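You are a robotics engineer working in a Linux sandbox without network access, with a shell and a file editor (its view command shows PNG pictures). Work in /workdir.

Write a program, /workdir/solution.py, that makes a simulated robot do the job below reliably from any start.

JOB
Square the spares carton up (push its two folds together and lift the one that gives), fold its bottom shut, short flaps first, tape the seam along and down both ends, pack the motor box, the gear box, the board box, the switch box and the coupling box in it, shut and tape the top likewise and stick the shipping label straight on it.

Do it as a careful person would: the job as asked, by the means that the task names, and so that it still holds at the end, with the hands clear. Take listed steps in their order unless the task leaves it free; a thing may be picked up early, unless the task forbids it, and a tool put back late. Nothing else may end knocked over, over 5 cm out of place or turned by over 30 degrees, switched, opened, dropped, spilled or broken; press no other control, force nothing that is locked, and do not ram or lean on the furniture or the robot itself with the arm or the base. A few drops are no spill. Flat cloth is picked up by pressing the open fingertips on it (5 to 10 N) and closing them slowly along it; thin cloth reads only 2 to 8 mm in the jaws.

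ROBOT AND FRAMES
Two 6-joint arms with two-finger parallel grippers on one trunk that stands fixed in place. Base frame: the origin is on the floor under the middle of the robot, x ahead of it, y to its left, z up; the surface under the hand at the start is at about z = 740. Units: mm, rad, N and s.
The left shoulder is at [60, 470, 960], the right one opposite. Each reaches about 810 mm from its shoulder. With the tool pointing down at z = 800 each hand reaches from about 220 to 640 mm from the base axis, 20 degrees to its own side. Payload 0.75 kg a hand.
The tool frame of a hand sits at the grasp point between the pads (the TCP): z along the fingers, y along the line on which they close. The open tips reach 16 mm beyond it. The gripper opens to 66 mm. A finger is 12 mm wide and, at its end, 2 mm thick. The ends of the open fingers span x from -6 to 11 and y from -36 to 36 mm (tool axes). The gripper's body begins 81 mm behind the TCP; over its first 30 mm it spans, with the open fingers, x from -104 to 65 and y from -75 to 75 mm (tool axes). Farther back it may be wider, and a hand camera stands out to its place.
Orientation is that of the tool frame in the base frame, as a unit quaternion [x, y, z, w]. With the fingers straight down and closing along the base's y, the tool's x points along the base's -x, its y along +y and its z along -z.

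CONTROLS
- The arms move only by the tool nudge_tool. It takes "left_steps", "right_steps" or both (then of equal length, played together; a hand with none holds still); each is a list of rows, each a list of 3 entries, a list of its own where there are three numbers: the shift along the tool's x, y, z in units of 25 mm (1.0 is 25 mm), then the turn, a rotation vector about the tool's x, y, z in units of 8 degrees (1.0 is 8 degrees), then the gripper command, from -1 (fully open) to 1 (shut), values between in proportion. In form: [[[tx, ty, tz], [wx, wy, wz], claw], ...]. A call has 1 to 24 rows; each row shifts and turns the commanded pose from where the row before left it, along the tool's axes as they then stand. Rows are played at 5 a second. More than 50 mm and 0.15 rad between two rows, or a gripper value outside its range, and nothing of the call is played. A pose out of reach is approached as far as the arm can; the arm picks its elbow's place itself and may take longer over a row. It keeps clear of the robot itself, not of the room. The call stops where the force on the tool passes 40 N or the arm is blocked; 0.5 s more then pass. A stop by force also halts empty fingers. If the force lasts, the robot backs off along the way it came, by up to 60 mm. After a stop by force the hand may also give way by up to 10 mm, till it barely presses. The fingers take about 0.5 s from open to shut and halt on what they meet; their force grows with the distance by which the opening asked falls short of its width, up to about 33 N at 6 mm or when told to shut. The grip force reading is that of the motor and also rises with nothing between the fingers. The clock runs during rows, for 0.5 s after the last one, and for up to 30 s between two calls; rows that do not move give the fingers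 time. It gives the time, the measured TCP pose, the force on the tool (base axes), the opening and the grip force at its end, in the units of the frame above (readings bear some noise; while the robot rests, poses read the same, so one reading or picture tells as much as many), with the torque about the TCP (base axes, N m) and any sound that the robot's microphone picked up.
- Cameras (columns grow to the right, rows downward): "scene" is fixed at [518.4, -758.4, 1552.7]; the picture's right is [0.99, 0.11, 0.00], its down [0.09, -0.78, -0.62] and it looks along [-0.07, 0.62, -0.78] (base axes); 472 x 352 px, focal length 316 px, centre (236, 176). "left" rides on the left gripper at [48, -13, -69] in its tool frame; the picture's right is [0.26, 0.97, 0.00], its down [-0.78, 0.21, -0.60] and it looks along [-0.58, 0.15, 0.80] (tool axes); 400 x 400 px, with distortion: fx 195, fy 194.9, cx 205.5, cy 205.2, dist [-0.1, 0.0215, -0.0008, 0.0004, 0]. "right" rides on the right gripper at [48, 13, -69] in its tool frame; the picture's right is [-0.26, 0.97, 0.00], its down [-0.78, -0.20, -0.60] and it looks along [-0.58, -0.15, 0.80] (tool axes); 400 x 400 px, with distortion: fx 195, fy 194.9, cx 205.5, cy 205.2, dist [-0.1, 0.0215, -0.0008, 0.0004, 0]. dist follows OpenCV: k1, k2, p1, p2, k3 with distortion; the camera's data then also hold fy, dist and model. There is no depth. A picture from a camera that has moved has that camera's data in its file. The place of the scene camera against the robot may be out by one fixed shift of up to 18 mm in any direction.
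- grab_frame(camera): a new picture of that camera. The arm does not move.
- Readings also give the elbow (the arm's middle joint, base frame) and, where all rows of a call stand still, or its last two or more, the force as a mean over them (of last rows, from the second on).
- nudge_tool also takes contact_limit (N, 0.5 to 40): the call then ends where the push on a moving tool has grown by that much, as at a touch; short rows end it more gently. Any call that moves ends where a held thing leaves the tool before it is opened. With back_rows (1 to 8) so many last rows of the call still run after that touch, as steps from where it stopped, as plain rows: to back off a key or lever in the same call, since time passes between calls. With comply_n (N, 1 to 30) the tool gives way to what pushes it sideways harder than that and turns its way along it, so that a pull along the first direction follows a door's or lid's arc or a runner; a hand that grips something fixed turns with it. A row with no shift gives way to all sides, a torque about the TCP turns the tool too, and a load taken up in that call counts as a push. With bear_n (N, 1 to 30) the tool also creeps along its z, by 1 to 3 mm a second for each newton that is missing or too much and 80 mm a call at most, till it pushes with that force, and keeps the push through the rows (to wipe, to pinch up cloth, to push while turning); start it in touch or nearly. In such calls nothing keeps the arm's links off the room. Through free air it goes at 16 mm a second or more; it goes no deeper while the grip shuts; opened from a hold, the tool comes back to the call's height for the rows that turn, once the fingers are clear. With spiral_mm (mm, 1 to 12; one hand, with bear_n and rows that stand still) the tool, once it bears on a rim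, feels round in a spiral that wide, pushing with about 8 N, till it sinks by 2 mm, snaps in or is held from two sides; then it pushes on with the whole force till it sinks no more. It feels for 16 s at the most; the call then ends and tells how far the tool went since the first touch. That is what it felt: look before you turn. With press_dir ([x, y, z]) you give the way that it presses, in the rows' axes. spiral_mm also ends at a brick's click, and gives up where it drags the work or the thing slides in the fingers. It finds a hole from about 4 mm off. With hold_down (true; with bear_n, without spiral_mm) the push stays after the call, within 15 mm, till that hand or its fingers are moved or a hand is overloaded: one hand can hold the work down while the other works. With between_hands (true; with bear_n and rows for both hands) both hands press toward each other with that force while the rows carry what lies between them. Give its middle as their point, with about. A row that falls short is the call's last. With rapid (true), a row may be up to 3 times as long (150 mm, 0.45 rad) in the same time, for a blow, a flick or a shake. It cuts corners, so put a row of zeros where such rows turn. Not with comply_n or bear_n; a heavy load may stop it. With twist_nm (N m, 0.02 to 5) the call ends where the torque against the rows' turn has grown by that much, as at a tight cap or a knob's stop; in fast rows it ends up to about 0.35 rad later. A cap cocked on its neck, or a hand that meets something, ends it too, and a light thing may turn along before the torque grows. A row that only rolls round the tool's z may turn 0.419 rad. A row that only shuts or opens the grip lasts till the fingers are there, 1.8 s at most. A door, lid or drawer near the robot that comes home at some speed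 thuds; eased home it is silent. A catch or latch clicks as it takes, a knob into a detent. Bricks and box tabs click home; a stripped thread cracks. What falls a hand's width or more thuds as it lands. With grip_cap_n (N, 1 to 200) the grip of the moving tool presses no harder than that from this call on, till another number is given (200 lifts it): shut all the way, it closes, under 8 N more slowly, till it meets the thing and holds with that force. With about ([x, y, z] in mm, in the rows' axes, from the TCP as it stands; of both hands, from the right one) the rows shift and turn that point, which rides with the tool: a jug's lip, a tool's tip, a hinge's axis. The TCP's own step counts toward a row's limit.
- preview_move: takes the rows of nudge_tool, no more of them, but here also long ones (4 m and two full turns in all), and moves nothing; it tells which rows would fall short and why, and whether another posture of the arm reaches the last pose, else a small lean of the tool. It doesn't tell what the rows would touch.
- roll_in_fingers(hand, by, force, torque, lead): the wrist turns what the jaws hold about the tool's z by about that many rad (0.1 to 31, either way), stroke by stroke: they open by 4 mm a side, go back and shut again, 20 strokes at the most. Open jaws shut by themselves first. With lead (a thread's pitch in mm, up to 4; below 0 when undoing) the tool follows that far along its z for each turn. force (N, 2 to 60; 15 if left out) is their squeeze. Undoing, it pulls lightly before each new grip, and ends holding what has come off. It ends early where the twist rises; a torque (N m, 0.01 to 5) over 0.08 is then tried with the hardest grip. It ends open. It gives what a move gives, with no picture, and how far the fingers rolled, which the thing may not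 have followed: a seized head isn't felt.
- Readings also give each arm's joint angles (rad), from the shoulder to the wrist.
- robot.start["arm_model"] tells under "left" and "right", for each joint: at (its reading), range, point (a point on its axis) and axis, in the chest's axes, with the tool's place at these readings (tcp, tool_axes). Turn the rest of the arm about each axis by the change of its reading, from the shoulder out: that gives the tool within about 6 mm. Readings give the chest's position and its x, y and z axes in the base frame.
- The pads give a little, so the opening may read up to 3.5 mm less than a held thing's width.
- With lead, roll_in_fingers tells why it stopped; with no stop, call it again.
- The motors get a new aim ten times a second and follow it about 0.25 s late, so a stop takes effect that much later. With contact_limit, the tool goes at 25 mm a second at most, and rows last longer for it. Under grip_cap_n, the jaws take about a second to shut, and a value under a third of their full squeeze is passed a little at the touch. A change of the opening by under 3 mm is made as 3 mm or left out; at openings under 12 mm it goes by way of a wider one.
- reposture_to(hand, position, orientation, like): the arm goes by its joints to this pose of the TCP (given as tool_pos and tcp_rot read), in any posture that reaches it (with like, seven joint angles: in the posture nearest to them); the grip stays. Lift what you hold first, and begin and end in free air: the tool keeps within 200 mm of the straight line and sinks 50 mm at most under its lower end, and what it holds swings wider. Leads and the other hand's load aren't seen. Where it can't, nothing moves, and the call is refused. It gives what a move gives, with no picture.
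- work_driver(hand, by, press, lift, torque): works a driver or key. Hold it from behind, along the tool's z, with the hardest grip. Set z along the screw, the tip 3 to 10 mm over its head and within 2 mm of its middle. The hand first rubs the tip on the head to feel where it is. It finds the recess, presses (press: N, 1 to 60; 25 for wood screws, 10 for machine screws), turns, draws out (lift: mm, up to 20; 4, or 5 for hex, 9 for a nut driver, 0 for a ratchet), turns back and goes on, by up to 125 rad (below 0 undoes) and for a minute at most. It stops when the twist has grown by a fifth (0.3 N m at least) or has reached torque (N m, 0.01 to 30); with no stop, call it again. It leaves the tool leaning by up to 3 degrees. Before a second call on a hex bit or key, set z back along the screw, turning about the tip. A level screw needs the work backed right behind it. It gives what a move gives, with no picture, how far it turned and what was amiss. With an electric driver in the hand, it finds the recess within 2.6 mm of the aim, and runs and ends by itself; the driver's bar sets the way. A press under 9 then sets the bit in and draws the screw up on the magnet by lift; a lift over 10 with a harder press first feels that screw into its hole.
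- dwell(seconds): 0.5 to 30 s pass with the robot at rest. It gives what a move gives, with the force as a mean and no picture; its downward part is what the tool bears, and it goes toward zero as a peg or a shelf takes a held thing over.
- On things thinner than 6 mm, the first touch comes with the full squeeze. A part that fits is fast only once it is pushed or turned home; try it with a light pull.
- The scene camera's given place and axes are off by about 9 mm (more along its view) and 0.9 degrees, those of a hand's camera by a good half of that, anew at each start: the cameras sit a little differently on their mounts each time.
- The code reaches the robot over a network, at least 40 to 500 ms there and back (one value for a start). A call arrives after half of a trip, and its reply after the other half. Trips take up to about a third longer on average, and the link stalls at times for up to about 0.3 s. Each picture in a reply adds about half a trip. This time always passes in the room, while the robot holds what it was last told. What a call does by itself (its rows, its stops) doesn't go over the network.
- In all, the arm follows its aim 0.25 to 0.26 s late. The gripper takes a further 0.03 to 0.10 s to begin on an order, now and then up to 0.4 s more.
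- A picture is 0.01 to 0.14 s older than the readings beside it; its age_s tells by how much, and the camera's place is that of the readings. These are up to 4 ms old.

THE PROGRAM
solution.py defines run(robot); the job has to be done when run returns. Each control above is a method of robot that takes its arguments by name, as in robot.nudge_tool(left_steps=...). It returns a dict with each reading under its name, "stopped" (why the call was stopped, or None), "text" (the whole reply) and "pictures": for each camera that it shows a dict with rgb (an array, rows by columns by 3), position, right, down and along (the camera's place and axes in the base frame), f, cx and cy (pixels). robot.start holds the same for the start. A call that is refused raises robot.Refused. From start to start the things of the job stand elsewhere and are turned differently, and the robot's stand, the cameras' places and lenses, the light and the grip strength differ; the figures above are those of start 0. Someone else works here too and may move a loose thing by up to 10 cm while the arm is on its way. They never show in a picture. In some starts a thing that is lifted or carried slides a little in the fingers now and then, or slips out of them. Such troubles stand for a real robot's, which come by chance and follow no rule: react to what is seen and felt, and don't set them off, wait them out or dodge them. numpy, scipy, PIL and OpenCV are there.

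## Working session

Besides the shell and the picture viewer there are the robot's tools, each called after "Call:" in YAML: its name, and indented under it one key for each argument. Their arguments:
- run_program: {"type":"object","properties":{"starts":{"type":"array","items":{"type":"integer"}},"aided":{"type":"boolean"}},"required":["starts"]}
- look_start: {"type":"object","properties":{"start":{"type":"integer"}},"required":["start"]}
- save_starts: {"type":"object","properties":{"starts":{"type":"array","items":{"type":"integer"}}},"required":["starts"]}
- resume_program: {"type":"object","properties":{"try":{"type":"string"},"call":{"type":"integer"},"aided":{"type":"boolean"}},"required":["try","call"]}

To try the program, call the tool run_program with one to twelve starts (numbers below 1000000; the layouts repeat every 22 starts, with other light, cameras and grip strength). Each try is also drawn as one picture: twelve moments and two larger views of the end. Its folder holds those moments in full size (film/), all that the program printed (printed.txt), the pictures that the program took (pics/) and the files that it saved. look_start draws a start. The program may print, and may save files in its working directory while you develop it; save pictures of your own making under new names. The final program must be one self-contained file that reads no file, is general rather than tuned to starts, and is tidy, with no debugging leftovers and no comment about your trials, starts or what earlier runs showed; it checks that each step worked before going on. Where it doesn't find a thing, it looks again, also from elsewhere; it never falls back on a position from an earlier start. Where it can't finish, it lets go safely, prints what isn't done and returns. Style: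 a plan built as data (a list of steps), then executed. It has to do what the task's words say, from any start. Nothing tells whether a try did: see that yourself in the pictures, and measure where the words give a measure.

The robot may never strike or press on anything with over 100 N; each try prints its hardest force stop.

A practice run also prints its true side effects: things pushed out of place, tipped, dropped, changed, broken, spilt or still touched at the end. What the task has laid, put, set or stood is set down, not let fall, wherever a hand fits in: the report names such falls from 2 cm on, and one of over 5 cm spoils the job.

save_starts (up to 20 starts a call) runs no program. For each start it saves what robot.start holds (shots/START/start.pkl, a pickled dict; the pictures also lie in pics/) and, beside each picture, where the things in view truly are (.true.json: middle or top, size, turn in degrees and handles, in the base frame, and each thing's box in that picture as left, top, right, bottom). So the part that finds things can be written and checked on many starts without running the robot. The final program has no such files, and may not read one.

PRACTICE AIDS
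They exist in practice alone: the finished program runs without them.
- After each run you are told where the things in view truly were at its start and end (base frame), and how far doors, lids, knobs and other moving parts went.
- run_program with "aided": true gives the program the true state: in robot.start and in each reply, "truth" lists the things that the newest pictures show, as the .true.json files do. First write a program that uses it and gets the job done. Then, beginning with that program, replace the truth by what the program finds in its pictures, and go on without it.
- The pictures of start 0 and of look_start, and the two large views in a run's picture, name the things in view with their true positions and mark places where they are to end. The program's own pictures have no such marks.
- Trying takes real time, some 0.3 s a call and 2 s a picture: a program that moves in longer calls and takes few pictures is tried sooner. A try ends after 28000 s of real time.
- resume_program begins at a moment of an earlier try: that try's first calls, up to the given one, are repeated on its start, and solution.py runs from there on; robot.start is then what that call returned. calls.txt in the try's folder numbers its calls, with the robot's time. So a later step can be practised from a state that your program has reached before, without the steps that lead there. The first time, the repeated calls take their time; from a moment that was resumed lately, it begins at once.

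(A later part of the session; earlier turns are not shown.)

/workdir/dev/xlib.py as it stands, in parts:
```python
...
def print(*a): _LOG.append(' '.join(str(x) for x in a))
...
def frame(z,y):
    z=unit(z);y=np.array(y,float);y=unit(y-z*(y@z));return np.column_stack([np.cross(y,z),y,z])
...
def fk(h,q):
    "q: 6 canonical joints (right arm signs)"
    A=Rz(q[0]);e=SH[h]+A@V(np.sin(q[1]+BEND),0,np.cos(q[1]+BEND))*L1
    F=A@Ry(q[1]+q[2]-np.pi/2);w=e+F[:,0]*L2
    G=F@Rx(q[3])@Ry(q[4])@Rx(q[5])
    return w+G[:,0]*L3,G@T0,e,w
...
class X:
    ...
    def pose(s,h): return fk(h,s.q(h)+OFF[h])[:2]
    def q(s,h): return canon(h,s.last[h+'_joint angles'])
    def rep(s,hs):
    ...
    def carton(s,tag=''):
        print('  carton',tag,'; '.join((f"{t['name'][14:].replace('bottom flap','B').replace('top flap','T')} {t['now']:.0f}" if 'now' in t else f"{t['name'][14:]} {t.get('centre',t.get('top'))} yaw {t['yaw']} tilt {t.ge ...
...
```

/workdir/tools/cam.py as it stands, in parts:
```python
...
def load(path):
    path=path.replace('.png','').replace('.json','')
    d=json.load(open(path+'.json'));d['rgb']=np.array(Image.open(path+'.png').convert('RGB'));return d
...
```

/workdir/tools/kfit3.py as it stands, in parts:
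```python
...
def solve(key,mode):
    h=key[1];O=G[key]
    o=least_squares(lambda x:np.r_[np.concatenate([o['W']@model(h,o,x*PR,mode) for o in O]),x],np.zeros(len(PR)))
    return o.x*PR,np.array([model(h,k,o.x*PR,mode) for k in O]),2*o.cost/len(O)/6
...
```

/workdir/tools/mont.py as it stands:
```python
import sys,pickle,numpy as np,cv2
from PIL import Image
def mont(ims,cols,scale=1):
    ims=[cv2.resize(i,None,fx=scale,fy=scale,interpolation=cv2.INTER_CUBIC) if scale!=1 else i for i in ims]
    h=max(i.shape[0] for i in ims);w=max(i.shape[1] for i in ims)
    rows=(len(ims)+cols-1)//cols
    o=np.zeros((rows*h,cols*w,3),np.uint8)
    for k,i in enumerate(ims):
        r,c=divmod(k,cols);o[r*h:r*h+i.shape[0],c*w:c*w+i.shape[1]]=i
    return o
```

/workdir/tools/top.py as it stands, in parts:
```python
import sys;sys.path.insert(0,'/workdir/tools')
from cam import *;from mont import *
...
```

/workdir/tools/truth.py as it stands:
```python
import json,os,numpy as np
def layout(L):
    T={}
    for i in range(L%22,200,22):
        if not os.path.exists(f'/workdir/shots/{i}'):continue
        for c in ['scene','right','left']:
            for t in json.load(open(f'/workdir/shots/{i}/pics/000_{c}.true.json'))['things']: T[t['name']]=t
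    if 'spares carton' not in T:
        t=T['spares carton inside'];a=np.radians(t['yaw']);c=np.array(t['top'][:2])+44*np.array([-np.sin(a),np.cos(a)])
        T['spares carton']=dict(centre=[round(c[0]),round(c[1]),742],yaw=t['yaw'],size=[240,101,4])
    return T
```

View /workdir/v/a.png

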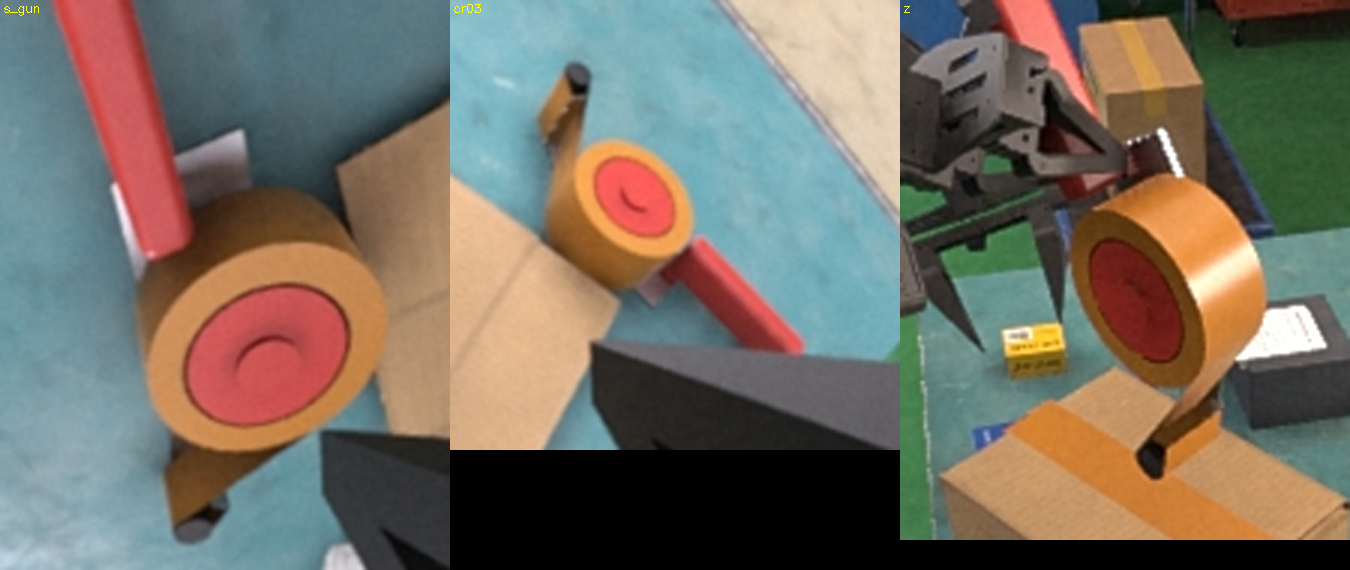

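```bash
mkdir -p /workdir/src && cd /workdir
cat > src/a_geometry.py <<'E'
"""Erect, tape, pack, close and label the spares carton with two arms.

Lengths are in mm. Joint angles are in rad, all other angles in degrees.
A pose is (position, axes), with the frame's axes as the columns of a matrix.
"""
import itertools
from dataclasses import dataclass, replace

import cv2
import numpy as np
from scipy.ndimage import map_coordinates, uniform_filter1d
from scipy.optimize import least_squares
from scipy.spatial.transform import Rotation

HANDS = ('left', 'right')
TABLE = 740.0
UP = np.array([0.0, 0.0, 1.0])
SIGNS = np.array(list(itertools.product((-1.0, 1.0), repeat=3)))


class Failed(Exception):
    """A step did not have the result it should have."""


# ---------------------------------------------------------------- geometry

def vec(*values):
    return np.array(values, float)


def norm(v):
    return float(np.linalg.norm(v))


def unit(v):
    return np.asarray(v, float) / norm(v)


def cross(a, b):
    return vec(a[1] * b[2] - a[2] * b[1], a[2] * b[0] - a[0] * b[2], a[0] * b[1] - a[1] * b[0])


def sin(degrees):
    return np.sin(np.radians(degrees))


def cos(degrees):
    return np.cos(np.radians(degrees))


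def heading(yaw, dip=0.0):
    """Unit vector along the compass angle yaw, pointing down by dip."""
    return vec(cos(yaw) * cos(dip), sin(yaw) * cos(dip), -sin(dip))


def bearing(v):
    return float(np.degrees(np.arctan2(v[1], v[0])))


def ramp(value, zero, one):
    return np.clip((value - zero) / (one - zero), 0, 1)


def turn(axis, rad):
    """Rotation about coordinate axis 0, 1 or 2; rad may be an array."""
    i, j = (axis + 1) % 3, (axis + 2) % 3
    m = np.zeros(np.shape(rad) + (3, 3))
    m[..., axis, axis] = 1
    m[..., i, i] = m[..., j, j] = np.cos(rad)
    m[..., j, i] = np.sin(rad)
    m[..., i, j] = -m[..., j, i]
    return m


def yawed(yaw):
    return turn(2, np.radians(yaw))


def spin(rotation_vector):
    return cv2.Rodrigues(np.array(rotation_vector, float))[0]


def spin_of(axes):
    return Rotation.from_matrix(axes).as_rotvec()


def axes_zx(z, x):
    z = unit(z)
    x = unit(x - z * (x @ z))
    return np.column_stack([x, cross(z, x), z])


def axes_zy(z, y):
    z = unit(z)
    y = unit(y - z * (y @ z))
    return np.column_stack([cross(y, z), y, z])


def compose(a, b):
    return a[0] + a[1] @ b[0], a[1] @ b[1]


def invert(a):
    return -a[1].T @ a[0], a[1].T


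def shifted(pose, shift):
    return (pose[0] + shift,) + tuple(pose[1:])


def between(a, b, stride, swing):
    """Poses from a (left out) to b, at most stride mm and swing rad apart."""
    return blend(a, b, step_count(a, b, stride, swing))


def step_count(a, b, stride, swing):
    need = max(norm(b[0] - a[0]) / stride, norm(spin_of(a[1].T @ b[1])) / swing)
    return max(1, int(np.ceil(need - 1e-6)))


def blend(a, b, count):
    twist = spin_of(a[1].T @ b[1])
    return [(a[0] + (b[0] - a[0]) * t, a[1] @ spin(twist * t))
            for t in np.arange(1, count + 1) / count]


def block(centre, axes, size):
    """A cuboid as four rows: its centre and its three half edges."""
    return np.vstack([centre, (axes * np.asarray(size, float) / 2).T])


def corners(blocks):
    blocks = np.asarray(blocks)
    return blocks[..., :1, :] + SIGNS @ blocks[..., 1:, :]


def room_to_blocks(balls, blocks):
    """Distance of each ball (x, y, z, radius) from the nearest block."""
    blocks = np.asarray(blocks)
    half = np.linalg.norm(blocks[:, 1:], axis=2)
    edges = blocks[:, 1:] / half[..., None]
    along = (balls[..., :3] @ edges.reshape(-1, 3).T).reshape(balls.shape[:-1] + half.shape)
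    out = np.abs(along - np.einsum('nij,nj->ni', edges, blocks[:, 0])) - half
    distance = np.linalg.norm(np.maximum(out, 0), axis=-1) + np.minimum(out.max(-1), 0)
    return distance.min(-1) - balls[..., 3]


def room_to_balls(balls, others):
    """Distance of each ball from the nearest of the other balls."""
    a, b = balls[..., :3], others[:, :3]
    square = (a * a).sum(-1)[..., None] + (b * b).sum(-1) - 2 * a @ b.T
    return (np.sqrt(np.maximum(square, 0)) - others[:, 3]).min(-1) - balls[..., 3]


# -------------------------------------------------------------- kinematics

SHOULDER = {'left': vec(60, 470, 960), 'right': vec(60, -470, 960)}
MIRROR = {'left': vec(-1, 1, 1, -1, 1, -1), 'right': np.ones(6)}
CAMERA = {'left': vec(48, -13, -69), 'right': vec(48, 13, -69)}
UPPER_ARM, FOREARM, HAND_LENGTH, CRANK = 305.9, 300.0, 199.7, 0.1974
REACH = 600.0
LOWEST = vec(-3.054, -1.815, 0.035, -3.054, -1.833, -3.054)
HIGHEST = vec(3.054, 1.222, 3.107, 3.054, 2.199, 3.054)
TOOL_IN_WRIST = np.array([[0, 0, 1.0], [0, 1, 0], [-1, 0, 0]])
OPEN, SHUT = 66.0, 0.0
TIP = 16.0
PLATFORM = block(vec(-120, 0, 783), np.eye(3), (600, 1400, 100))


def links(hand, q):
    """Tool position and axes, elbow, wrist and joint axes; q may be a stack of postures."""
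    q = np.asarray(q, float)
    waist = turn(2, q[..., 0])
    elbow = SHOULDER[hand] + (waist @ turn(1, q[..., 1] + CRANK))[..., 2] * UPPER_ARM
    forearm = waist @ turn(1, q[..., 1] + q[..., 2] - np.pi / 2)
    wrist = elbow + forearm[..., 0] * FOREARM
    rolled = forearm @ turn(0, q[..., 3])
    axes = rolled @ turn(1, q[..., 4]) @ turn(0, q[..., 5]) @ TOOL_IN_WRIST
    hinges = (waist[..., 2], waist[..., 1], waist[..., 1], forearm[..., 0], rolled[..., 1],
              axes[..., 2])
    return wrist + axes[..., 2] * HAND_LENGTH, axes, elbow, wrist, hinges


def forward(hand, q):
    return links(hand, q)[:2]


def inverse(hand, pose, flipped):
    """Joint angles for a tool pose, and how far the wrist is from the shoulder."""
    wrist = pose[0] - pose[1][:, 2] * HAND_LENGTH - SHOULDER[hand]
    span = norm(wrist)
    length = np.clip(span, 20, UPPER_ARM + FOREARM - 1e-6)
    slope = np.arctan2(np.hypot(wrist[0], wrist[1]), wrist[2])
    inner = np.arccos((UPPER_ARM ** 2 + length ** 2 - FOREARM ** 2) / (2 * UPPER_ARM * length))
    outer = np.arccos((FOREARM ** 2 + length ** 2 - UPPER_ARM ** 2) / (2 * FOREARM * length))
    waist, shoulder = np.arctan2(wrist[1], wrist[0]), slope - inner - CRANK
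    elbow = slope + outer - shoulder
    rest = (turn(2, waist) @ turn(1, shoulder + elbow - np.pi / 2)).T @ pose[1] @ TOOL_IN_WRIST.T
    side = -1 if flipped else 1
    bend = side * np.arccos(np.clip(rest[0, 0], -1, 1))
    roll = np.arctan2(side * rest[1, 0], -side * rest[2, 0])
    twist = np.arctan2(side * rest[0, 1], side * rest[0, 2])
    return vec(waist, shoulder, elbow, roll, bend, twist), span


def follow(hand, poses, flipped):
    """Postures along straight moves through the poses, and their slack (below 0: impossible)."""
    fine = [poses[0]] + [p for a, b in zip(poses, poses[1:]) for p in between(a, b, 30, 0.15)]
    path, spans = zip(*(inverse(hand, pose, flipped) for pose in fine))
    path = np.array(path)
    jump = np.abs(np.diff(path, axis=0)).max(initial=0)
    slack = min((path - LOWEST).min(), (HIGHEST - path).min(), (REACH - max(spans)) / 50,
                np.abs(path[:, 4]).min() - 0.15, (0.6 - jump) * 2)
    return path, slack


def weight_torque(hand, q, weights):
    """Joint torques (N m) of weights given as (point, kg, number of joints that carry it)."""
    _, _, elbow, wrist, hinges = links(hand, q)
    pivots = [SHOULDER[hand]] * 2 + [elbow] + [wrist] * 3
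    torque = np.zeros(6)
    for point, mass, joints in weights:
        for j in range(joints):
            torque[j] += cross(point - pivots[j], -UP) @ hinges[j] * mass * 0.00981
    return torque


def hand_balls(hand, gap):
    """The gripper as balls in its tool frame; the first FINGER_BALLS are the fingers."""
    balls = []
    for z, side in itertools.product((13, 4, -6, -18, -32, -46, -62), (-1, 1)):
        share = min(1, (TIP - z) / 64)
        radius = 1 + 10 * share
        spread = (6 + 22 * share if z > -55 else 19) - radius
        balls += [(x + 1, side * (gap / 2 + 6 * share + radius), z, radius + 1)
                  for x in (-spread, 0, spread)]
    balls += [(x, y, -91, 15) for x in (-7, 7) for y in np.linspace(-63, 63, 7)]
    balls += [(-8, 0, -122, 28), (-8, 0, -150, 28), (0, 0, -180, 26), (0, 0, -200, 28),
              (-45, 0, -115, 20), (-62, 0, -110, 21), (-82, 0, -107, 27),
              (30, CAMERA[hand][1], -84, 9), (49, CAMERA[hand][1], -75, 14)]
    return np.array(balls, float)


FINGER_BALLS = 42
FOREARM_BALLS = np.array([(0.12, 36), (0.25, 38), (0.38, 30), (0.5, 26), (0.62, 26), (0.75, 30),
                          (0.88, 36), (1, 40)])
UPPER_ARM_BALLS = np.array([(0.15, 36), (0.3, 36), (0.45, 36), (0.6, 36), (0.75, 36), (0.9, 40)])


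def arm_balls(hand, q, on_tool):
    """The whole arm as balls in the base frame, beginning with the balls on_tool."""
    position, axes, elbow, wrist, _ = (np.asarray(part) for part in links(hand, q))
    centres = [position[..., None, :] + on_tool[:, :3] @ np.swapaxes(axes, -1, -2)]
    for start, end, balls in ((wrist, elbow, FOREARM_BALLS),
                              (elbow, SHOULDER[hand], UPPER_ARM_BALLS)):
        centres.append(start[..., None, :] + balls[:, :1] * (end - start)[..., None, :])
    centres = np.concatenate(centres, axis=-2)
    radii = np.concatenate([on_tool[:, 3], FOREARM_BALLS[:, 1], UPPER_ARM_BALLS[:, 1]])
    radii = np.broadcast_to(radii[:, None], centres.shape[:-1] + (1,))
    return np.concatenate([centres, radii], axis=-1)


def at_tip(point, axes, gap, across=0.0):
    """Waypoint that puts the fingers' end (across: along the jaws' line) on a point."""
    return point - axes @ vec(0, across, TIP), axes, gap
E
cat > src/b_things.py <<'E'


# ------------------------------------------------------------------ things

BOXES = {'motor box': ('blue', (92, 48, 46)), 'gear box': ('yellow', (62, 50, 32)),
         'board box': ('green', (75, 50, 22)), 'switch box': ('red', (56, 40, 26)),
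         'coupling box': ('white', (56, 38, 30))}
LENGTH, WIDTH, BOARD, FLAP = 240.0, 170.0, 4.0, 86.0
LONG_CREASE, SHORT_CREASE = 50.5, 46.5
SIDES = ('left', 'right', 'front', 'back')
FEEDER_SIZE, LABEL_SIZE, LABEL_AHEAD = (118, 120, 75), (114, 76), 25.0


@dataclass
class Carton:
    """The carton as a tube with a flap at either end of each wall.

    Its axes run toward the left (short) wall, toward the front (long) wall and along the tube,
    toward the upper flaps. The flaps' angles are in the order of SIDES; 90 is shut.
    """
    centre: np.ndarray
    axes: np.ndarray
    opening: float = 90.0
    upper: tuple = (0, 0, 0, 0)
    lower: tuple = (0, 0, 0, 0)

    @classmethod
    def lying(cls, x, y, yaw, opening):
        """Lying on the long wall whose middle is at (x, y); yaw points to its left."""
        left = heading(yaw)
        rise = UP * sin(opening) - left * cos(opening)
        centre = vec(x, y, TABLE + BOARD) + rise * WIDTH / 2
        return cls(centre, np.column_stack([left, -UP, cross(UP, left)]), opening)

    @classmethod
    def standing(cls, x, y, yaw, opening=90.0, upper=(0, 0, 0, 0), shut_below=False):
        height = LONG_CREASE + (1 if shut_below else FLAP + 1)
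        return cls(vec(x, y, TABLE + height), yawed(yaw), opening, tuple(upper),
                   (90 * shut_below,) * 4)

    @property
    def yaw(self):
        return bearing(self.axes[:, 0])

    def wall(self, side):
        """Middle of a wall's inner face, its outward normal, direction, length and half height."""
        left, front, _ = self.axes.T
        across = front * sin(self.opening) + left * cos(self.opening)
        if side in ('left', 'right'):
            sign = 1 if side == 'left' else -1
            outward = sign * (left * sin(self.opening) - front * cos(self.opening))
            return self.centre + sign * left * LENGTH / 2, outward, across, WIDTH, SHORT_CREASE
        sign = 1 if side == 'front' else -1
        return self.centre + sign * across * WIDTH / 2, sign * front, left, LENGTH, LONG_CREASE

    def blocks(self):
        """The four walls, then the upper and the lower flaps."""
        walls, flaps, axis = [], {1: [], -1: []}, self.axes[:, 2]
        for side, upper, lower in zip(SIDES, self.upper, self.lower):
            middle, outward, along, length, half = self.wall(side)
            walls.append([middle + outward * BOARD / 2, along * length / 2, axis * half,
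                          outward * BOARD / 2])
            for end, angle in ((1, upper), (-1, lower)):
                radial = end * axis * cos(angle) - outward * sin(angle)
                face = outward * cos(angle) + end * axis * sin(angle)
                crease = middle + outward * BOARD / 2 + end * axis * (half - sin(angle))
                flaps[end].append([crease + radial * FLAP / 2, along * (length / 2 - 3),
                                   radial * FLAP / 2, face * BOARD / 2])
        return np.array(walls + flaps[1] + flaps[-1])

    def folded(self, **angles):
        return replace(self, upper=tuple(angles.get(s, a) for s, a in zip(SIDES, self.upper)))

    def at(self, left, front, above):
        """A point given along the carton's axes, from the middle of its shut upper face."""
        return self.centre + self.axes @ vec(left, front, above + LONG_CREASE + 1)

    def flap(self, side, angle, along, radius):
        """A point inside an upper flap, with the flap's radial, normal and crease directions."""
        middle, outward, crease, _, half = self.wall(side)
        axis = self.axes[:, 2]
        radial = axis * cos(angle) - outward * sin(angle)
        point = middle + outward * BOARD / 2 + axis * half + crease * along + radial * radius
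        return point, radial, outward * cos(angle) + axis * sin(angle), crease

    def pinch(self, side, angle, along, lean, camera, gap=SHUT, press=0.0):
        """Waypoint that holds a flap by its faces at a fold angle.

        The hand leans along the crease; camera (1 or -1) is the way along it that its camera is on.
        """
        point, radial, _, crease = self.flap(side, angle, along, 70)
        axes = axes_zx(-radial * cos(lean) - crease * sin(lean), crease * camera)
        return point - UP * press, axes, gap

    def stroke(self, side, angle, along, lean, camera, tilt, gap, radius=56):
        """Waypoint with the hand as in a pinch at angle tilt and its outer fingertip on the flap."""
        axes = self.pinch(side, tilt, along, lean, camera)[1]
        point, _, normal, _ = self.flap(side, angle, along, radius)
        outer = np.sign(axes[:, 1] @ self.flap(side, tilt, along, radius)[2])
        return at_tip(point + normal * BOARD / 2, axes, gap, outer * gap / 2)


def box_block(size, x, y, yaw, floor=TABLE):
    return block(vec(x, y, floor + size[2] / 2), yawed(yaw), size)


def label_block(x, y, yaw):
    """The label on its feeder; yaw points from the free end to the feeder's back."""
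    return box_block(LABEL_SIZE + (0.4,), x, y, yaw, TABLE + FEEDER_SIZE[2])


def feeder_block(x, y, yaw):
    return box_block(FEEDER_SIZE, *(vec(x, y, 0) + heading(yaw) * LABEL_AHEAD)[:2], yaw)


# The tape gun's frame: x from the handle to the roller, z along the roll's axle.
GUN_HEIGHT = 29.0
ROLL, ROLLER = vec(38, 7.5, 0), vec(141.5, -50.5, 0)
HANDLE = block(vec(-89, -17, 0), np.eye(3), (128, 22, 32))
HUB = np.array([ROLL + heading(a) * 37 + UP * 26 for a in range(0, 360, 15)])
GUN_BALLS = np.array(
    [(*ROLLER[:2], z, 12) for z in (-14, 0, 14)]
    + [(*(ROLL + heading(a) * 40)[:2], z, 15) for a in range(0, 360, 30) for z in (-12, 12)]
    + [(x, -17, 0, 16) for x in np.linspace(-140, -30, 7)]
    + [(x, y, z, 10) for x, y in ((128, -22), (110, -35), (110, -10)) for z in (-18, 18)], float)


def gun_lying(x, y, yaw):
    return vec(x, y, TABLE + GUN_HEIGHT), yawed(yaw)


def gun_red_parts(pose):
    return [pose[0] + part @ pose[1].T for part in (corners(HANDLE), HUB)]


def gun_blocks(pose):
    parts = (HANDLE, block(ROLL, np.eye(3), (110, 110, 58)),
             block(vec(122, -32, 0), np.eye(3), (64, 62, 58)))
    return [np.vstack([pose[0] + pose[1] @ part[0], part[1:] @ pose[1].T]) for part in parts]
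E
cat > src/c_vision.py <<'E'


# ------------------------------------------------------------------ vision

class View:
    """A picture freed of lens distortion, with its camera's pose and its colour measures."""

    def __init__(self, picture):
        rgb = picture['rgb'].astype(np.float32)
        self.focal, self.middle = picture['f'], vec(picture['cx'], picture['cy']) - 0.5
        self.hidden = np.zeros(rgb.shape[:2], np.uint8)
        if picture.get('dist') is not None:
            lens = np.array([[self.focal, 0, self.middle[0]], [0, picture['fy'], self.middle[1]],
                             [0, 0, 1]])
            self.middle = vec(240, 240)
            ideal = np.array([[self.focal, 0, 240], [0, self.focal, 240], [0, 0, 1.0]])
            maps = cv2.initUndistortRectifyMap(lens, vec(*picture['dist']), None, ideal,
                                               (480, 480), cv2.CV_32FC1)
            rgb = cv2.remap(rgb, *maps, cv2.INTER_LINEAR)
            self.hidden = cv2.remap(self.hidden, *maps, cv2.INTER_LINEAR, borderValue=255)
        axes = np.column_stack([picture['right'], picture['down'], picture['along']])
        self.pose = self.told = vec(*picture['position']), Rotation.from_matrix(axes).as_matrix()
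        self.rgb = rgb
        red, green, blue = np.moveaxis(cv2.GaussianBlur(rgb, (0, 0), 0.6) + 6, 2, 0)
        self.red, self.blue, self.light = np.log(red / green), np.log(blue / green), green

    def project(self, points):
        local = (points - self.pose[0]) @ self.pose[1]
        pixels = self.middle + self.focal * local[..., :2] / np.maximum(local[..., 2:], 1)
        return np.clip(pixels, -5000, 5000)

    def sample(self, image, pixels, outside=0.0):
        return map_coordinates(image, [pixels[..., 1], pixels[..., 0]], float, 1, cval=outside)

    def draw(self, pieces):
        """Mask of the pixels that convex pieces, each given by its corners, cover."""
        mask = np.zeros_like(self.hidden)
        for piece in pieces:
            hull = cv2.convexHull(np.rint(self.project(piece) * 16).astype(np.int32))
            cv2.fillConvexPoly(mask, hull, 1, shift=4)
        return mask

    def hide_balls(self, balls, margin):
        depths = (balls[:, :3] - self.pose[0]) @ self.pose[1][:, 2]
        for pixel, depth, radius in zip(self.project(balls[:, :3]), depths, balls[:, 3] + margin):
            if depth > radius:
                size = radius * np.hypot(self.focal, norm(pixel - self.middle)) / depth
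                cv2.circle(self.hidden, (int(pixel[0]), int(pixel[1])), int(size + 1), 255, -1)

    def hide_pieces(self, pieces, margin):
        self.hidden |= 255 * cv2.dilate(self.draw(pieces), np.ones((2 * margin + 1,) * 2))

    def colour(self, name):
        """How much each pixel has the named colour, from 0 to 1."""
        red, blue, light = self.red, self.blue, self.light
        if name == 'brown':
            return ramp(red - blue, 0.14, 0.3) * ramp(red, -0.02, 0.08) * ramp(blue, -0.04, -0.14)
        if name == 'card':
            return self.colour('brown') * ramp(red - blue, 1.0, 0.85)
        if name == 'tape':
            return ramp(red - blue, 0.75, 0.9) * ramp(red, 0.2, 0.3) * ramp(blue, -0.3, -0.4)
        if name == 'blue':
            return ramp(blue, 0.2, 0.35) * ramp(blue - red, 0.3, 0.5)
        if name == 'yellow':
            return ramp(blue, -0.4, -0.6) * ramp(red, -0.1, 0) * ramp(red + blue / 3, 0.12, 0.02)
        if name == 'green':
            return ramp(red, -0.2, -0.35) * ramp(blue, -0.13, -0.23)
        if name == 'red':
            return ramp(red, 0.3, 0.5) * ramp(red + 1.5 * blue, 0, 0.2)
        table = ramp(red, -0.08, -0.18) * ramp(np.abs(blue - 0.03), 0.24, 0.15)
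        if name == 'table':
            return table
        bright = (table > 0.9) & (self.hidden == 0)
        level = np.median(light[bright]) if bright.any() else 150
        if name == 'dark':
            return ramp(light / level, 0.75, 0.55) * ramp(np.hypot(red, blue), 0.35, 0.25)
        return ramp(light / level, 0.85, 1.1) * ramp(np.hypot(red, blue), 0.2, 0.12)


@dataclass
class Sight:
    """A view with the evidence, pixel by pixel, for a thing and for its surroundings."""
    view: View
    inside: np.ndarray
    outside: np.ndarray

    @classmethod
    def of(cls, view, colour):
        inside = view.colour(colour)
        return cls(view, inside, 1 - inside)

    def evidence(self):
        return ((self.inside - self.outside) * (self.view.hidden == 0)).astype(np.float32)

    def outline(self, pieces):
        """Points on the silhouette, as weights of the pieces' corners, and their normals."""
        view, first, weights, normals = self.view, 0, [], []
        pixels = view.project(np.vstack(pieces))
        for piece in pieces:
            flat = pixels[first:first + len(piece)].astype(np.float32)
            hull = cv2.convexHull(flat, returnPoints=False)[:, 0] + first
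            first += len(piece)
            for i, j in zip(hull, np.roll(hull, -1)):
                edge = pixels[j] - pixels[i]
                count = int(min(norm(edge) / 3 + 0.5, 150))
                if count:
                    rows = np.zeros((count, len(pixels)))
                    rows[:, j] = (np.arange(count) + 0.5) / count
                    rows[:, i] = 1 - rows[:, j]
                    weights.append(rows)
                    normals.append(np.tile(unit([edge[1], -edge[0]]), (count, 1)))
        if not weights:
            return np.zeros((0, len(pixels))), np.zeros((0, 2))
        weights, normals = np.vstack(weights), np.vstack(normals)
        points = weights @ pixels
        free = view.sample(view.draw(pieces), points + 2 * normals, 1) < 0.1
        for step in (-3, 3):
            free &= view.sample(view.hidden, points + step * normals, 1) == 0
        return weights[free], normals[free]

    def trace(self, pieces, reach):
        """Outline points with the picture's edge within reach pixels, and the count of all."""
        view = self.view
        weights, normals = self.outline(pieces)
        points = weights @ view.project(np.vstack(pieces))
        steps = np.arange(-reach - 3, reach + 3.1, 0.5)
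        lines = points[:, None] + steps[:, None] * normals[:, None]
        seen = view.sample(view.hidden, lines, 1) == 0
        inside, outside = (uniform_filter1d(view.sample(image, lines) * seen, 5)
                           for image in (self.inside, self.outside))
        merit = np.minimum(inside[:, 2:-10], outside[:, 10:-2])
        merit = np.minimum(merit, 0.8) + 0.2 * (inside[:, 4:-8] + outside[:, 8:-4])
        best = (merit - 0.3 * np.abs(steps[6:-6]) / reach).argmax(1)
        found = merit[np.arange(len(best)), best] > 0.7
        points = (points + steps[6 + best][:, None] * normals)[found]
        weights, normals, total = weights[found], normals[found], len(found)
        lines = points[:, None] + np.arange(-3, 3.1, 0.5)[:, None] * normals[:, None]
        colours = np.stack([view.sample(view.rgb[..., c], lines) for c in range(3)], -1)
        colours -= 0.85 * colours.mean(-1, keepdims=True)
        inner, outer = colours[:, :2].mean(1), colours[:, -2:].mean(1)
        contrast = (inner - outer) / (((inner - outer) ** 2).sum(1, keepdims=True) + 1)
        share = np.einsum('nsc,nc->ns', colours[:, 2:-2] - outer[:, None], contrast)
        offsets = np.clip(share, 0, 1).sum(1) * 0.5 - 2.25
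        return weights, normals, (points * normals).sum(1) + offsets, total


@dataclass
class Match:
    """Fitted values, with their information matrix and the outline points that agree."""
    values: np.ndarray
    information: np.ndarray
    agreeing: int
    total: int

    def good(self, share, count):
        return self.agreeing >= max(count, share * self.total)


def overlap(shape, values, sights, evidence):
    pieces = shape(values)
    return sum(cv2.sumElems(cv2.multiply(image, sight.view.draw(pieces), dtype=cv2.CV_32F))[0]
               for sight, image in zip(sights, evidence))


def search(shape, guess, spread, sights, rounds=14, crowd=60):
    """Values near guess at which shape(values) covers most of the thing and least else."""
    random = np.random.default_rng(0)
    evidence = [sight.evidence() for sight in sights]
    mean, scatter = np.zeros(len(guess)), np.eye(len(guess))
    for _ in range(rounds):
        tries = random.multivariate_normal(mean, scatter, crowd)
        merit = [overlap(shape, guess + z * spread, sights, evidence) - 2 * z @ z for z in tries]
        best = tries[np.argsort(merit)[-crowd // 6:]]
        scatter = 0.3 * scatter + 0.7 * (best - mean).T @ (best - mean) / len(best)
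        mean = best.mean(0)
    return guess + mean * spread


def fit(shape, guess, spread, sights, reaches=(8, 4, 3, 2)):
    """Move the silhouette of shape(values) onto the edges in the pictures."""
    guess, spread = vec(*guess), vec(*spread)
    z = np.zeros(len(guess))
    for reach in reaches:
        traces = [sight.trace(shape(guess + z * spread), reach) for sight in sights]

        def errors(at):
            points = np.vstack(shape(guess + at * spread))
            return np.concatenate([(weights @ sight.view.project(points) * normals).sum(1) - aims
                                   for sight, (weights, normals, aims, _) in zip(sights, traces)])

        for scale in (reach, reach / 2, reach / 4, reach / 5):
            error = errors(z)
            slope = np.column_stack([(errors(z + dz) - error) * 1e3
                                     for dz in np.eye(len(z)) / 1e3])
            trusted = slope.T / (1 + (error / scale) ** 2)
            z = z - np.linalg.solve(trusted @ slope + np.eye(len(z)), trusted @ error + z)
    return Match(guess + z * spread, trusted @ slope / np.outer(spread, spread),
                 int((np.abs(errors(z)) < 1.2).sum()), sum(trace[3] for trace in traces))


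def locate(shape, guess, spread, sights):
    rough = search(shape, vec(*guess), vec(*spread), sights)
    return fit(shape, rough, spread, sights)
E
cat > dev/lib.py <<'E'
"loads src/*.py into one namespace for offline tests"
import glob,sys,json,os,pickle,time
sys.path[:0]=['/workdir/tools']
for _f in sorted(glob.glob('/workdir/src/*.py')): exec(compile(open(_f).read(),_f,'exec'),globals())
from PIL import Image
from mont import mont
np.set_printoptions(precision=1,suppress=True,linewidth=200)
def loadpic(path):
    path=path.replace('.png','').replace('.json','');d=json.load(open(path+'.json'));d['rgb']=np.array(Image.open(path+'.png').convert('RGB'));return d
def save(ims,cols,name='a'): Image.fromarray(mont([np.clip(i if i.ndim==3 else np.dstack([i]*3),0,255).astype(np.uint8) for i in ims],cols)).save(f'/workdir/v/{name}.png')
def show(view,pieces=(),s=1,col=(255,0,255),im=None):
    if im is None:
        im=view.rgb*(1-.35*(view.hidden>0))[...,None];im=cv2.resize(np.clip(im,0,255).astype(np.uint8),None,fx=s,fy=s,interpolation=cv2.INTER_CUBIC)
    for p in pieces: cv2.polylines(im,[cv2.convexHull(np.rint(((view.project(p)+.5)*s-.5)*16).astype(np.int32))],True,col,1,cv2.LINE_AA,4)
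    return im
def joints_of(read,h):
    j=read[h+'_joint angles'];return vec(j[0],j[1],*j[3:])*MIRROR[h]
E
cat > /tmp/t1.py <<'E'
import sys;sys.path.insert(0,'/workdir/dev')
from lib import *
import xlib
r=np.random.default_rng(0)
for i in range(3):
    q=r.uniform(LOWEST,HIGHEST)*vec(.5,.3,0,1,1,1)+vec(0,0,1.5,0,0,0);p=forward('left',q);print(np.abs(p[0]-xlib.fk('left',q)[0]).max(),np.abs(inverse('left',p,q[4]<0)[0]-q).max())
# finger composite
ims=[]
for st in(0,2,5,10):
  for h in 'lr':
    V=[View(loadpic(f)) for f in sorted(glob.glob(f'runs/063_start{st}/c{h}0[0-5].png'))]
    c=np.max([np.hypot(v.rgb[...,0]-v.rgb[...,1],v.rgb[...,2]-v.rgb[...,1]) for v in V],0);l=np.max([v.rgb[...,1] for v in V],0)
    ims.append(np.hstack([c[150:400,60:420]*4,l[150:400,60:420]]))
save(ims,2)
E
python3 /tmp/t1.py
```

```text
0.0 8.881784197001252e-16
0.0 4.440892098500626e-16
0.0 0.0
```

View /workdir/v/a.png

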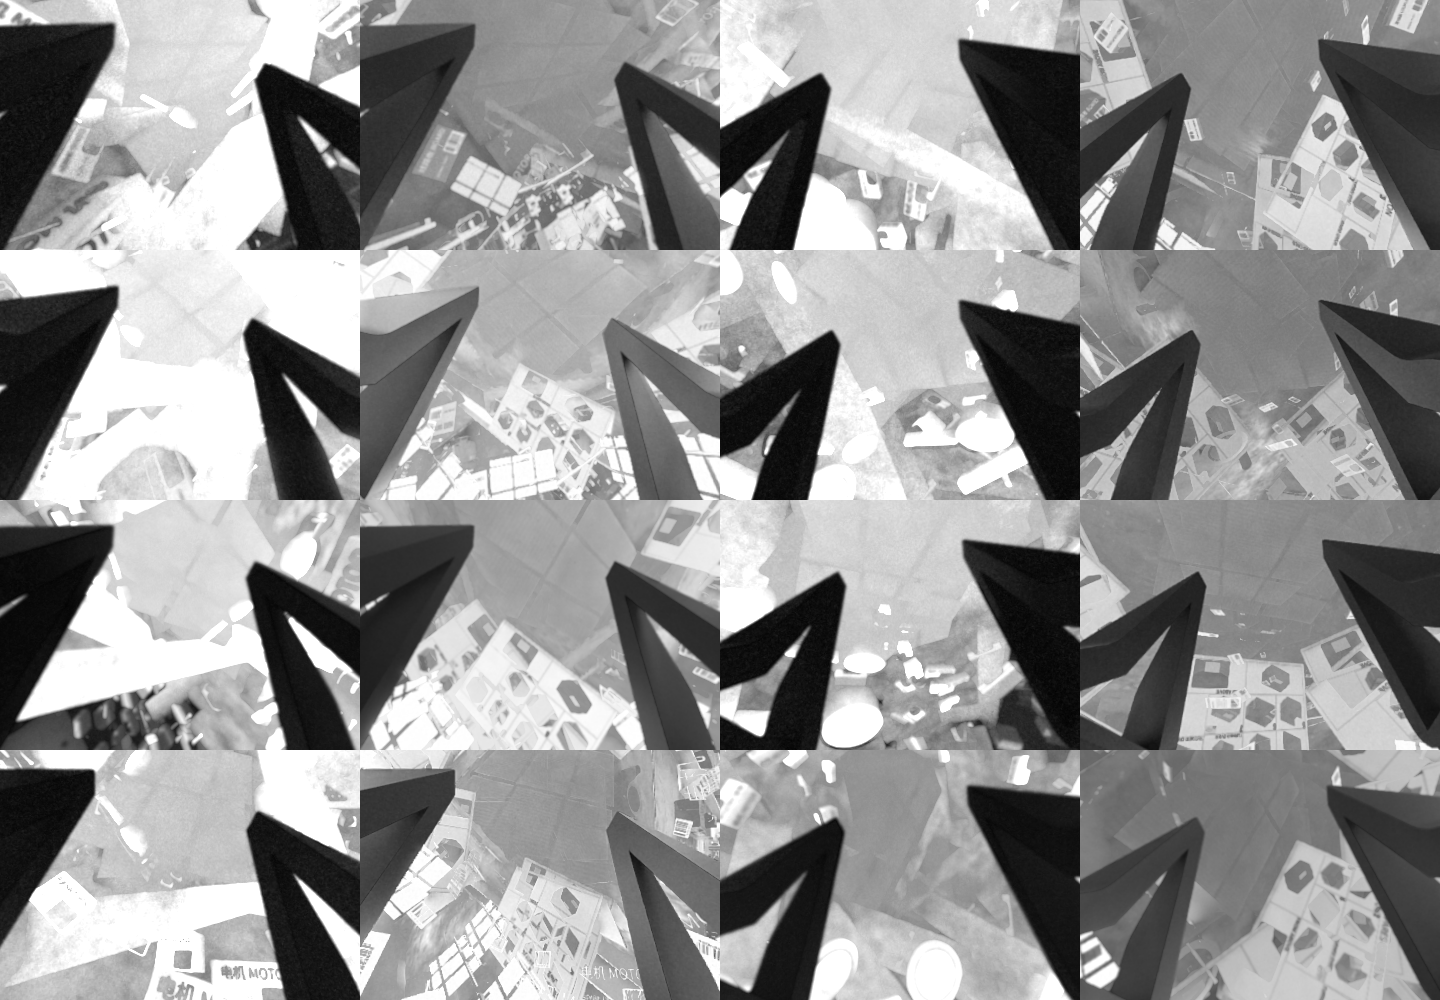

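```bash
cd /workdir && cat > src/d_calibration.py <<'E'


# ------------------------------------------------------------- calibration

JOINT_DOUBT = np.radians([1.2, 0.6, 0.6, 3.5, 2.0, 2.0])
MOUNT_DOUBT = vec(4, 4, 10, 0.008, 0.008, 0.008)
SCENE_DOUBT = vec(12, 12, 25, 0.014, 0.014, 0.014)
FLAT_OPENING = 2.0
FINGER_SHAPE = vec(-7, 7, 0, 2, -28, 28, 6, 27)


def joints(reading, hand):
    angles = reading[f'{hand}_joint angles']
    return vec(*angles[:2], *angles[3:]) * MIRROR[hand]


def fingers(gap):
    """Each finger's tapered end as eight corners in the tool frame."""
    s = FINGER_SHAPE
    ends = ((TIP, s[0:2], s[2:4]), (-48, s[4:6], s[6:8]))
    return [np.array([(x, side * (gap / 2 + y), z) for z, xs, ys in ends for x in xs for y in ys])
            for side in (-1, 1)]


def nudged(pose, change):
    """A pose shifted and turned in its own axes by six numbers."""
    return compose(pose, (change[:3], spin(change[3:])))


def flat_carton(values):
    return corners(Carton.lying(*values, FLAT_OPENING).blocks())


def find_camera(sight, pieces, spread, reaches):
    """The camera's pose from the outline of a thing whose place is taken as known."""
    start = sight.view.pose

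    def shape(change):
        shift, axes = compose(start, invert(nudged(start, change)))
        return [shift + piece @ axes.T for piece in pieces]

    match = fit(shape, np.zeros(6), spread, [sight], reaches)
    return nudged(start, match.values), match


def pose_gauge(pose, match, slop):
    """Function that gives a pose's weighted distance from a measured one."""
    scatter = np.linalg.inv(match.information + np.diag(vec(1, 1, 1, 1e5, 1e5, 1e5) / 1e6))
    weights = np.linalg.cholesky(np.linalg.inv(scatter + np.diag(slop ** 2))).T
    back = invert(pose)

    def gauge(other):
        shift, axes = compose(back, other)
        return weights @ np.r_[shift, cv2.Rodrigues(axes)[0][:, 0]]
    return gauge


class Calibration:
    """The errors of the joint readings and of the cameras' places."""

    def __init__(self, start):
        told = {name: View(picture).told for name, picture in start['pictures'].items()}
        self.told = {hand: compose(invert(forward(hand, joints(start, hand))), told[hand])
                     for hand in HANDS}
        self.told['scene'] = told['scene']
        self.adopt(np.zeros(30))

    def adopt(self, z):
        self.z = z
        self.offset = {hand: z[6 * i:6 * i + 6] * JOINT_DOUBT for i, hand in enumerate(HANDS)}
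        self.mount = {hand: nudged(self.told[hand], z[12 + 6 * i:18 + 6 * i] * MOUNT_DOUBT)
                      for i, hand in enumerate(HANDS)}
        self.scene = nudged(self.told['scene'], z[24:30] * SCENE_DOUBT)

    def camera(self, name, read):
        """A camera's pose, given the joint readings of both arms."""
        if name == 'scene':
            return self.scene
        return compose(forward(name, read[name] + self.offset[name]), self.mount[name])

    def finger_gauge(self, hand, views, gap):
        """The hand camera's mount, from the fingers: they alone are colourless in every view."""
        chroma = np.max([np.linalg.norm(np.diff(view.rgb), axis=2) for view in views], axis=0)
        merged = copy.copy(views[0])
        merged.rgb = np.dstack([np.minimum(chroma, 90), 0 * chroma, 0 * chroma])
        merged.pose, merged.hidden = self.told[hand], merged.border
        beyond = ramp(chroma, 14, 28)
        pose, match = find_camera(Sight(merged, 1 - beyond, beyond), fingers(gap), MOUNT_DOUBT,
                                  (28, 14, 7, 4, 2))
        if not match.good(0.3, 60):
            raise Failed(f'the {hand} camera does not see its fingers')
        return pose_gauge(pose, match, vec(0.3, 0.3, 0.3, 0.004, 0.004, 0.004))

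    def solve(self, shots, flat, gaps):
        """Fit all errors to (camera name, joint readings, view) shots of the flat carton."""
        mounts = {hand: self.finger_gauge(hand, [v for n, _, v in shots if n == hand], gaps[hand])
                  for hand in HANDS}
        for reaches in ((36, 18, 9, 4, 3), (10, 5, 3, 2), (4, 2)):
            gauges = []
            for name, read, view in shots:
                view.pose = self.camera(name, read)
                pose, match = find_camera(Sight.of(view, 'card'), flat_carton(flat),
                                          vec(25, 25, 25, 0.08, 0.08, 0.08), reaches)
                slop = vec(1, 1, 1, 0.002, 0.002, 0.002) * (0.1 if name == 'scene' else 1)
                if match.good(0.4, 40):
                    gauges.append((name, read, pose_gauge(pose, match, slop)))
            assumed = vec(*flat[:2], 0), yawed(flat[2])

            def errors(z):
                self.adopt(z[:30])
                x, y, yaw = flat + z[30:]
                back = compose(assumed, invert((vec(x, y, 0), yawed(yaw))))
                seen = [gauge(compose(back, self.camera(n, read))) for n, read, gauge in gauges]
                seen += [mounts[hand](self.mount[hand]) for hand in HANDS]
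                return np.concatenate([e / (1 + e @ e / 30) ** 0.25 for e in seen]
                                      + [z[:30], z[30:] / 30])

            z = least_squares(errors, np.r_[self.z, 0, 0, 0], method='lm', xtol=1e-3, ftol=1e-4).x
            self.adopt(z[:30])
            flat = flat + z[30:]
        for name, read, view in shots:
            view.pose = self.camera(name, read)
        used = [name for name, _, _ in gauges]
        if min(used.count(hand) for hand in HANDS) < 3 or 'scene' not in used:
            raise Failed('too few clear views of the flat carton')
        return flat
E
sed -i 's/^import itertools/import copy\nimport itertools/' src/a_geometry.py
python3 - <<'E'
import re
s=open('/workdir/src/c_vision.py').read()
s=s.replace("        self.rgb = rgb\n","        self.rgb, self.border = rgb, self.hidden.copy()\n")
open('/workdir/src/c_vision.py','w').write(s)
E
cat > /tmp/t2.py <<'E'
import sys;sys.path.insert(0,'/workdir/dev')
from lib import *
from truth import layout
def getshots(st,idx=range(13)):
    start=pickle.load(open(f'shots/{st}/start.pkl','rb'));cal=Calibration(start);shots=[]
    for n,f in [('scene','s_scene')]+[(h,f'c{h[0]}{i:02d}') for h in HANDS for i in idx]:
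        if not os.path.exists(f'runs/063_start{st}/{f}.png'): continue
        p=loadpic(f'runs/063_start{st}/{f}');v=View(p);read={h:joints_of(p['read'],h) for h in HANDS};v.pose=cal.camera(n,read)
        for h in HANDS:
            B=arm_balls(h,read[h],hand_balls(h,66))
            if h!=n: v.hide_balls(B,15)
            else: T=forward(h,read[h]);v.hide_pieces([T[0]+f@T[1].T for f in fingers(66)],18)
        shots.append((n,read,v))
    return cal,shots
if __name__=='__main__':
  out={}
  for st in(0,2,5,10,12,15,16,21):
    cal,shots=getshots(st);T=layout(st)['spares carton'];true=vec(*T['centre'][:2],T['yaw']+180)
    t=time.time();flat=cal.solve(shots,true+vec(12,-10,2),{h:66 for h in HANDS});out[st]=(cal.z,flat)
    print(st,'%.1fs'%(time.time()-t),flat-true,*[np.degrees(cal.offset[h]) for h in HANDS],*[cal.z[12+6*i:15+6*i]*MOUNT_DOUBT[:3] for i in(0,1)],cal.z[24:27]*SCENE_DOUBT[:3])
    if st==12: save([show(v,flat_carton(flat))[:352,:472] for n,r,v in shots[:1]+shots[1::3]][:9],3)
  pickle.dump(out,open('v/cal13.pkl','wb'))
E
python3 /tmp/t2.py
```

```text
0 2.4s [ 3.5 -1.1  0.6] [ 0.1 -0.5  0.5  1.6  0.9  0.7] [ 0.2 -0.3  0.2 -1.1 -1.   1. ] [-3.2 -1.7 18.4] [ 3.  -3.5  4.3] [ 4.7 17.2 18. ]
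2 2.2s [ 4.1 -8.1 -0.8] [-0.7 -0.6 -0.3  1.3 -1.4  0.4] [ 0.3  0.  -0.4 -3.9  0.6 -0.8] [-1.  -3.5  9.5] [ 1.1 -8.1 -2.2] [-1.6 15.5 -4.3]
5 2.6s [ 1.1 -5.9 -0.6] [-2.6  0.  -0.1  7.4 -0.2  1. ] [-0.1 -0.6  0.7 -2.1 -0.3  3. ] [-2.8 -0.3 14.3] [-0.3  1.2 -4.6] [-9.8 -1.5  0.6]Traceback (most recent call last):
  File "/tmp/t2.py", line 19, in <module>
    t=time.time();flat=cal.solve(shots,true+vec(12,-10,2),{h:66 for h in HANDS});out[st]=(cal.z,flat)
                       ~~~~~~~~~^^^^^^^^^^^^^^^^^^^^^^^^^^^^^^^^^^^^^^^^^^^^^^^^
  File "/workdir/src/d_calibration.py", line 96, in solve
    mounts = {hand: self.finger_gauge(hand, [v for n, _, v in shots if n == hand], gaps[hand])
                    ~~~~~~~~~~~~~~~~~^^^^^^^^^^^^^^^^^^^^^^^^^^^^^^^^^^^^^^^^^^^^^^^^^^^^^^^^^
  File "/workdir/src/d_calibration.py", line 91, in finger_gauge
    raise Failed(f'the {hand} camera does not see its fingers')
lib.Failed: the left camera does not see its fingers
```

```bash
cd /workdir && cat > /tmp/t3.py <<'E'
import sys;sys.path[:0]=['/workdir/dev','/tmp']
from t2 import *
import lib
Calibration.finger_gauge=lambda s,h,v,g:(lambda p:np.zeros(6))
S=[]
for st in(0,2,5,10,12,15,16,21):
    cal,shots=getshots(st);T=layout(st)['spares carton'];true=vec(*T['centre'][:2],T['yaw']+180)
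    flat=cal.solve(shots,true+vec(12,-10,2),{h:66 for h in HANDS})
    print(st,flat-true,*[np.degrees(cal.offset[h]) for h in HANDS],*[cal.z[12+6*i:15+6*i]*MOUNT_DOUBT[:3] for i in(0,1)],cal.z[24:27]*SCENE_DOUBT[:3])
    for h in HANDS:
        views=[v for n,_,v in shots if n==h]
        chroma=np.max([np.linalg.norm(np.diff(view.rgb),axis=2) for view in views],axis=0)
        m=copy.copy(views[0]);m.rgb=np.dstack([np.minimum(chroma,90),0*chroma,0*chroma]);m.pose,m.hidden=cal.mount[h],m.border;b=ramp(chroma,14,28)
        S.append(Sight(m,1-b,b))
pickle.dump(S,open('/tmp/fing.pkl','wb'))
def shape(s): lib.FINGER_SHAPE=s;return fingers(66)
M=fit(shape,lib.FINGER_SHAPE.copy(),[2,2,1,1,8,8,8,8],S,(20,14,10,8));print(M.values,M.agreeing,M.total)
save([show(s.view,shape(M.values))[140:,:] for s in S[:9]],3)
E
python3 /tmp/t3.py
```

```text
0 [2.  0.  0.6] [-0.1  0.1  0.   1.5  0.9  0.5] [ 0.4 -0.2  0.2 -1.1 -1.   1.1] [-2.8 -0.3 13.5] [ 2.7 -2.3  2.4] [ 3.3 16.2 18.7]
2 [ 2.  -5.5 -0.6] [-0.8  0.2 -0.9  1.3 -1.5  0.3] [ 0.7  0.1 -0.4 -3.9  0.6 -0.7] [-1.  -0.6  2.5] [ 1.2 -7.  -3.8] [-2.3 14.7 -2.9]
5 [-0.7 -4.9 -0.6] [-2.7  0.5 -0.5  7.4 -0.2  0.6] [ 0.1 -0.4  0.8 -2.1 -0.3  3.2] [-2.2  1.4 10.5] [-0.3  1.7 -6.8] [-8.9 -1.  -0.2]
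10 [-4.9 -1.  -0.4] [-0.7  0.2 -0.3  1.   0.2  0.1] [-1.2  0.2 -0.2  2.8  2.1  0. ] [ 0.6  2.2 12.9] [ 2.8  2.  -2.4] [-4.3  2.7  4.2]
12 [5.9 2.  0.5] [ 0.8  0.3 -0.4 -1.1  0.9 -1.8] [ 0.   0.  -0.2  0.3 -1.3 -3.2] [ -1.4  -1.7 -10.2] [-0.8 -0.4  6.8] [-8.5  5.8 -8.4]
15 [-9.8  0.8 -0.2] [-0.4  0.3 -0.1  2.5  3.3 -0.9] [-0.5 -0.1 -0.1  1.7  3.2  1.2] [-0.1  3.6  5.8] [-2.5 -4.1 13.9] [ 21.   11.1 -29.4]
16 [ 3.4  0.1 -0. ] [ 1.1  0.1 -0.6 -3.6 -0.8 -1.7] [ 0.3 -0.  -0.  -0.4 -1.1 -2. ] [-2.5  4.6 -2.5] [-1.5 -0.7  4.8] [-1.9 -0.6 17.7]
21 [ 0.  -4.2 -0.2] [-1.   0.2 -0.3  3.2 -0.2 -1.7] [ 0.8  0.3 -0.5 -3.6  1.1 -1.6] [-1.9 -2.6 -7.8] [-4.1 -0.1  1.3] [ 0.6 15.7 -5.9]
[ -1.2   8.1  -0.2   2.4 -25.3  21.9   6.7  27.9] 2232 4893
```

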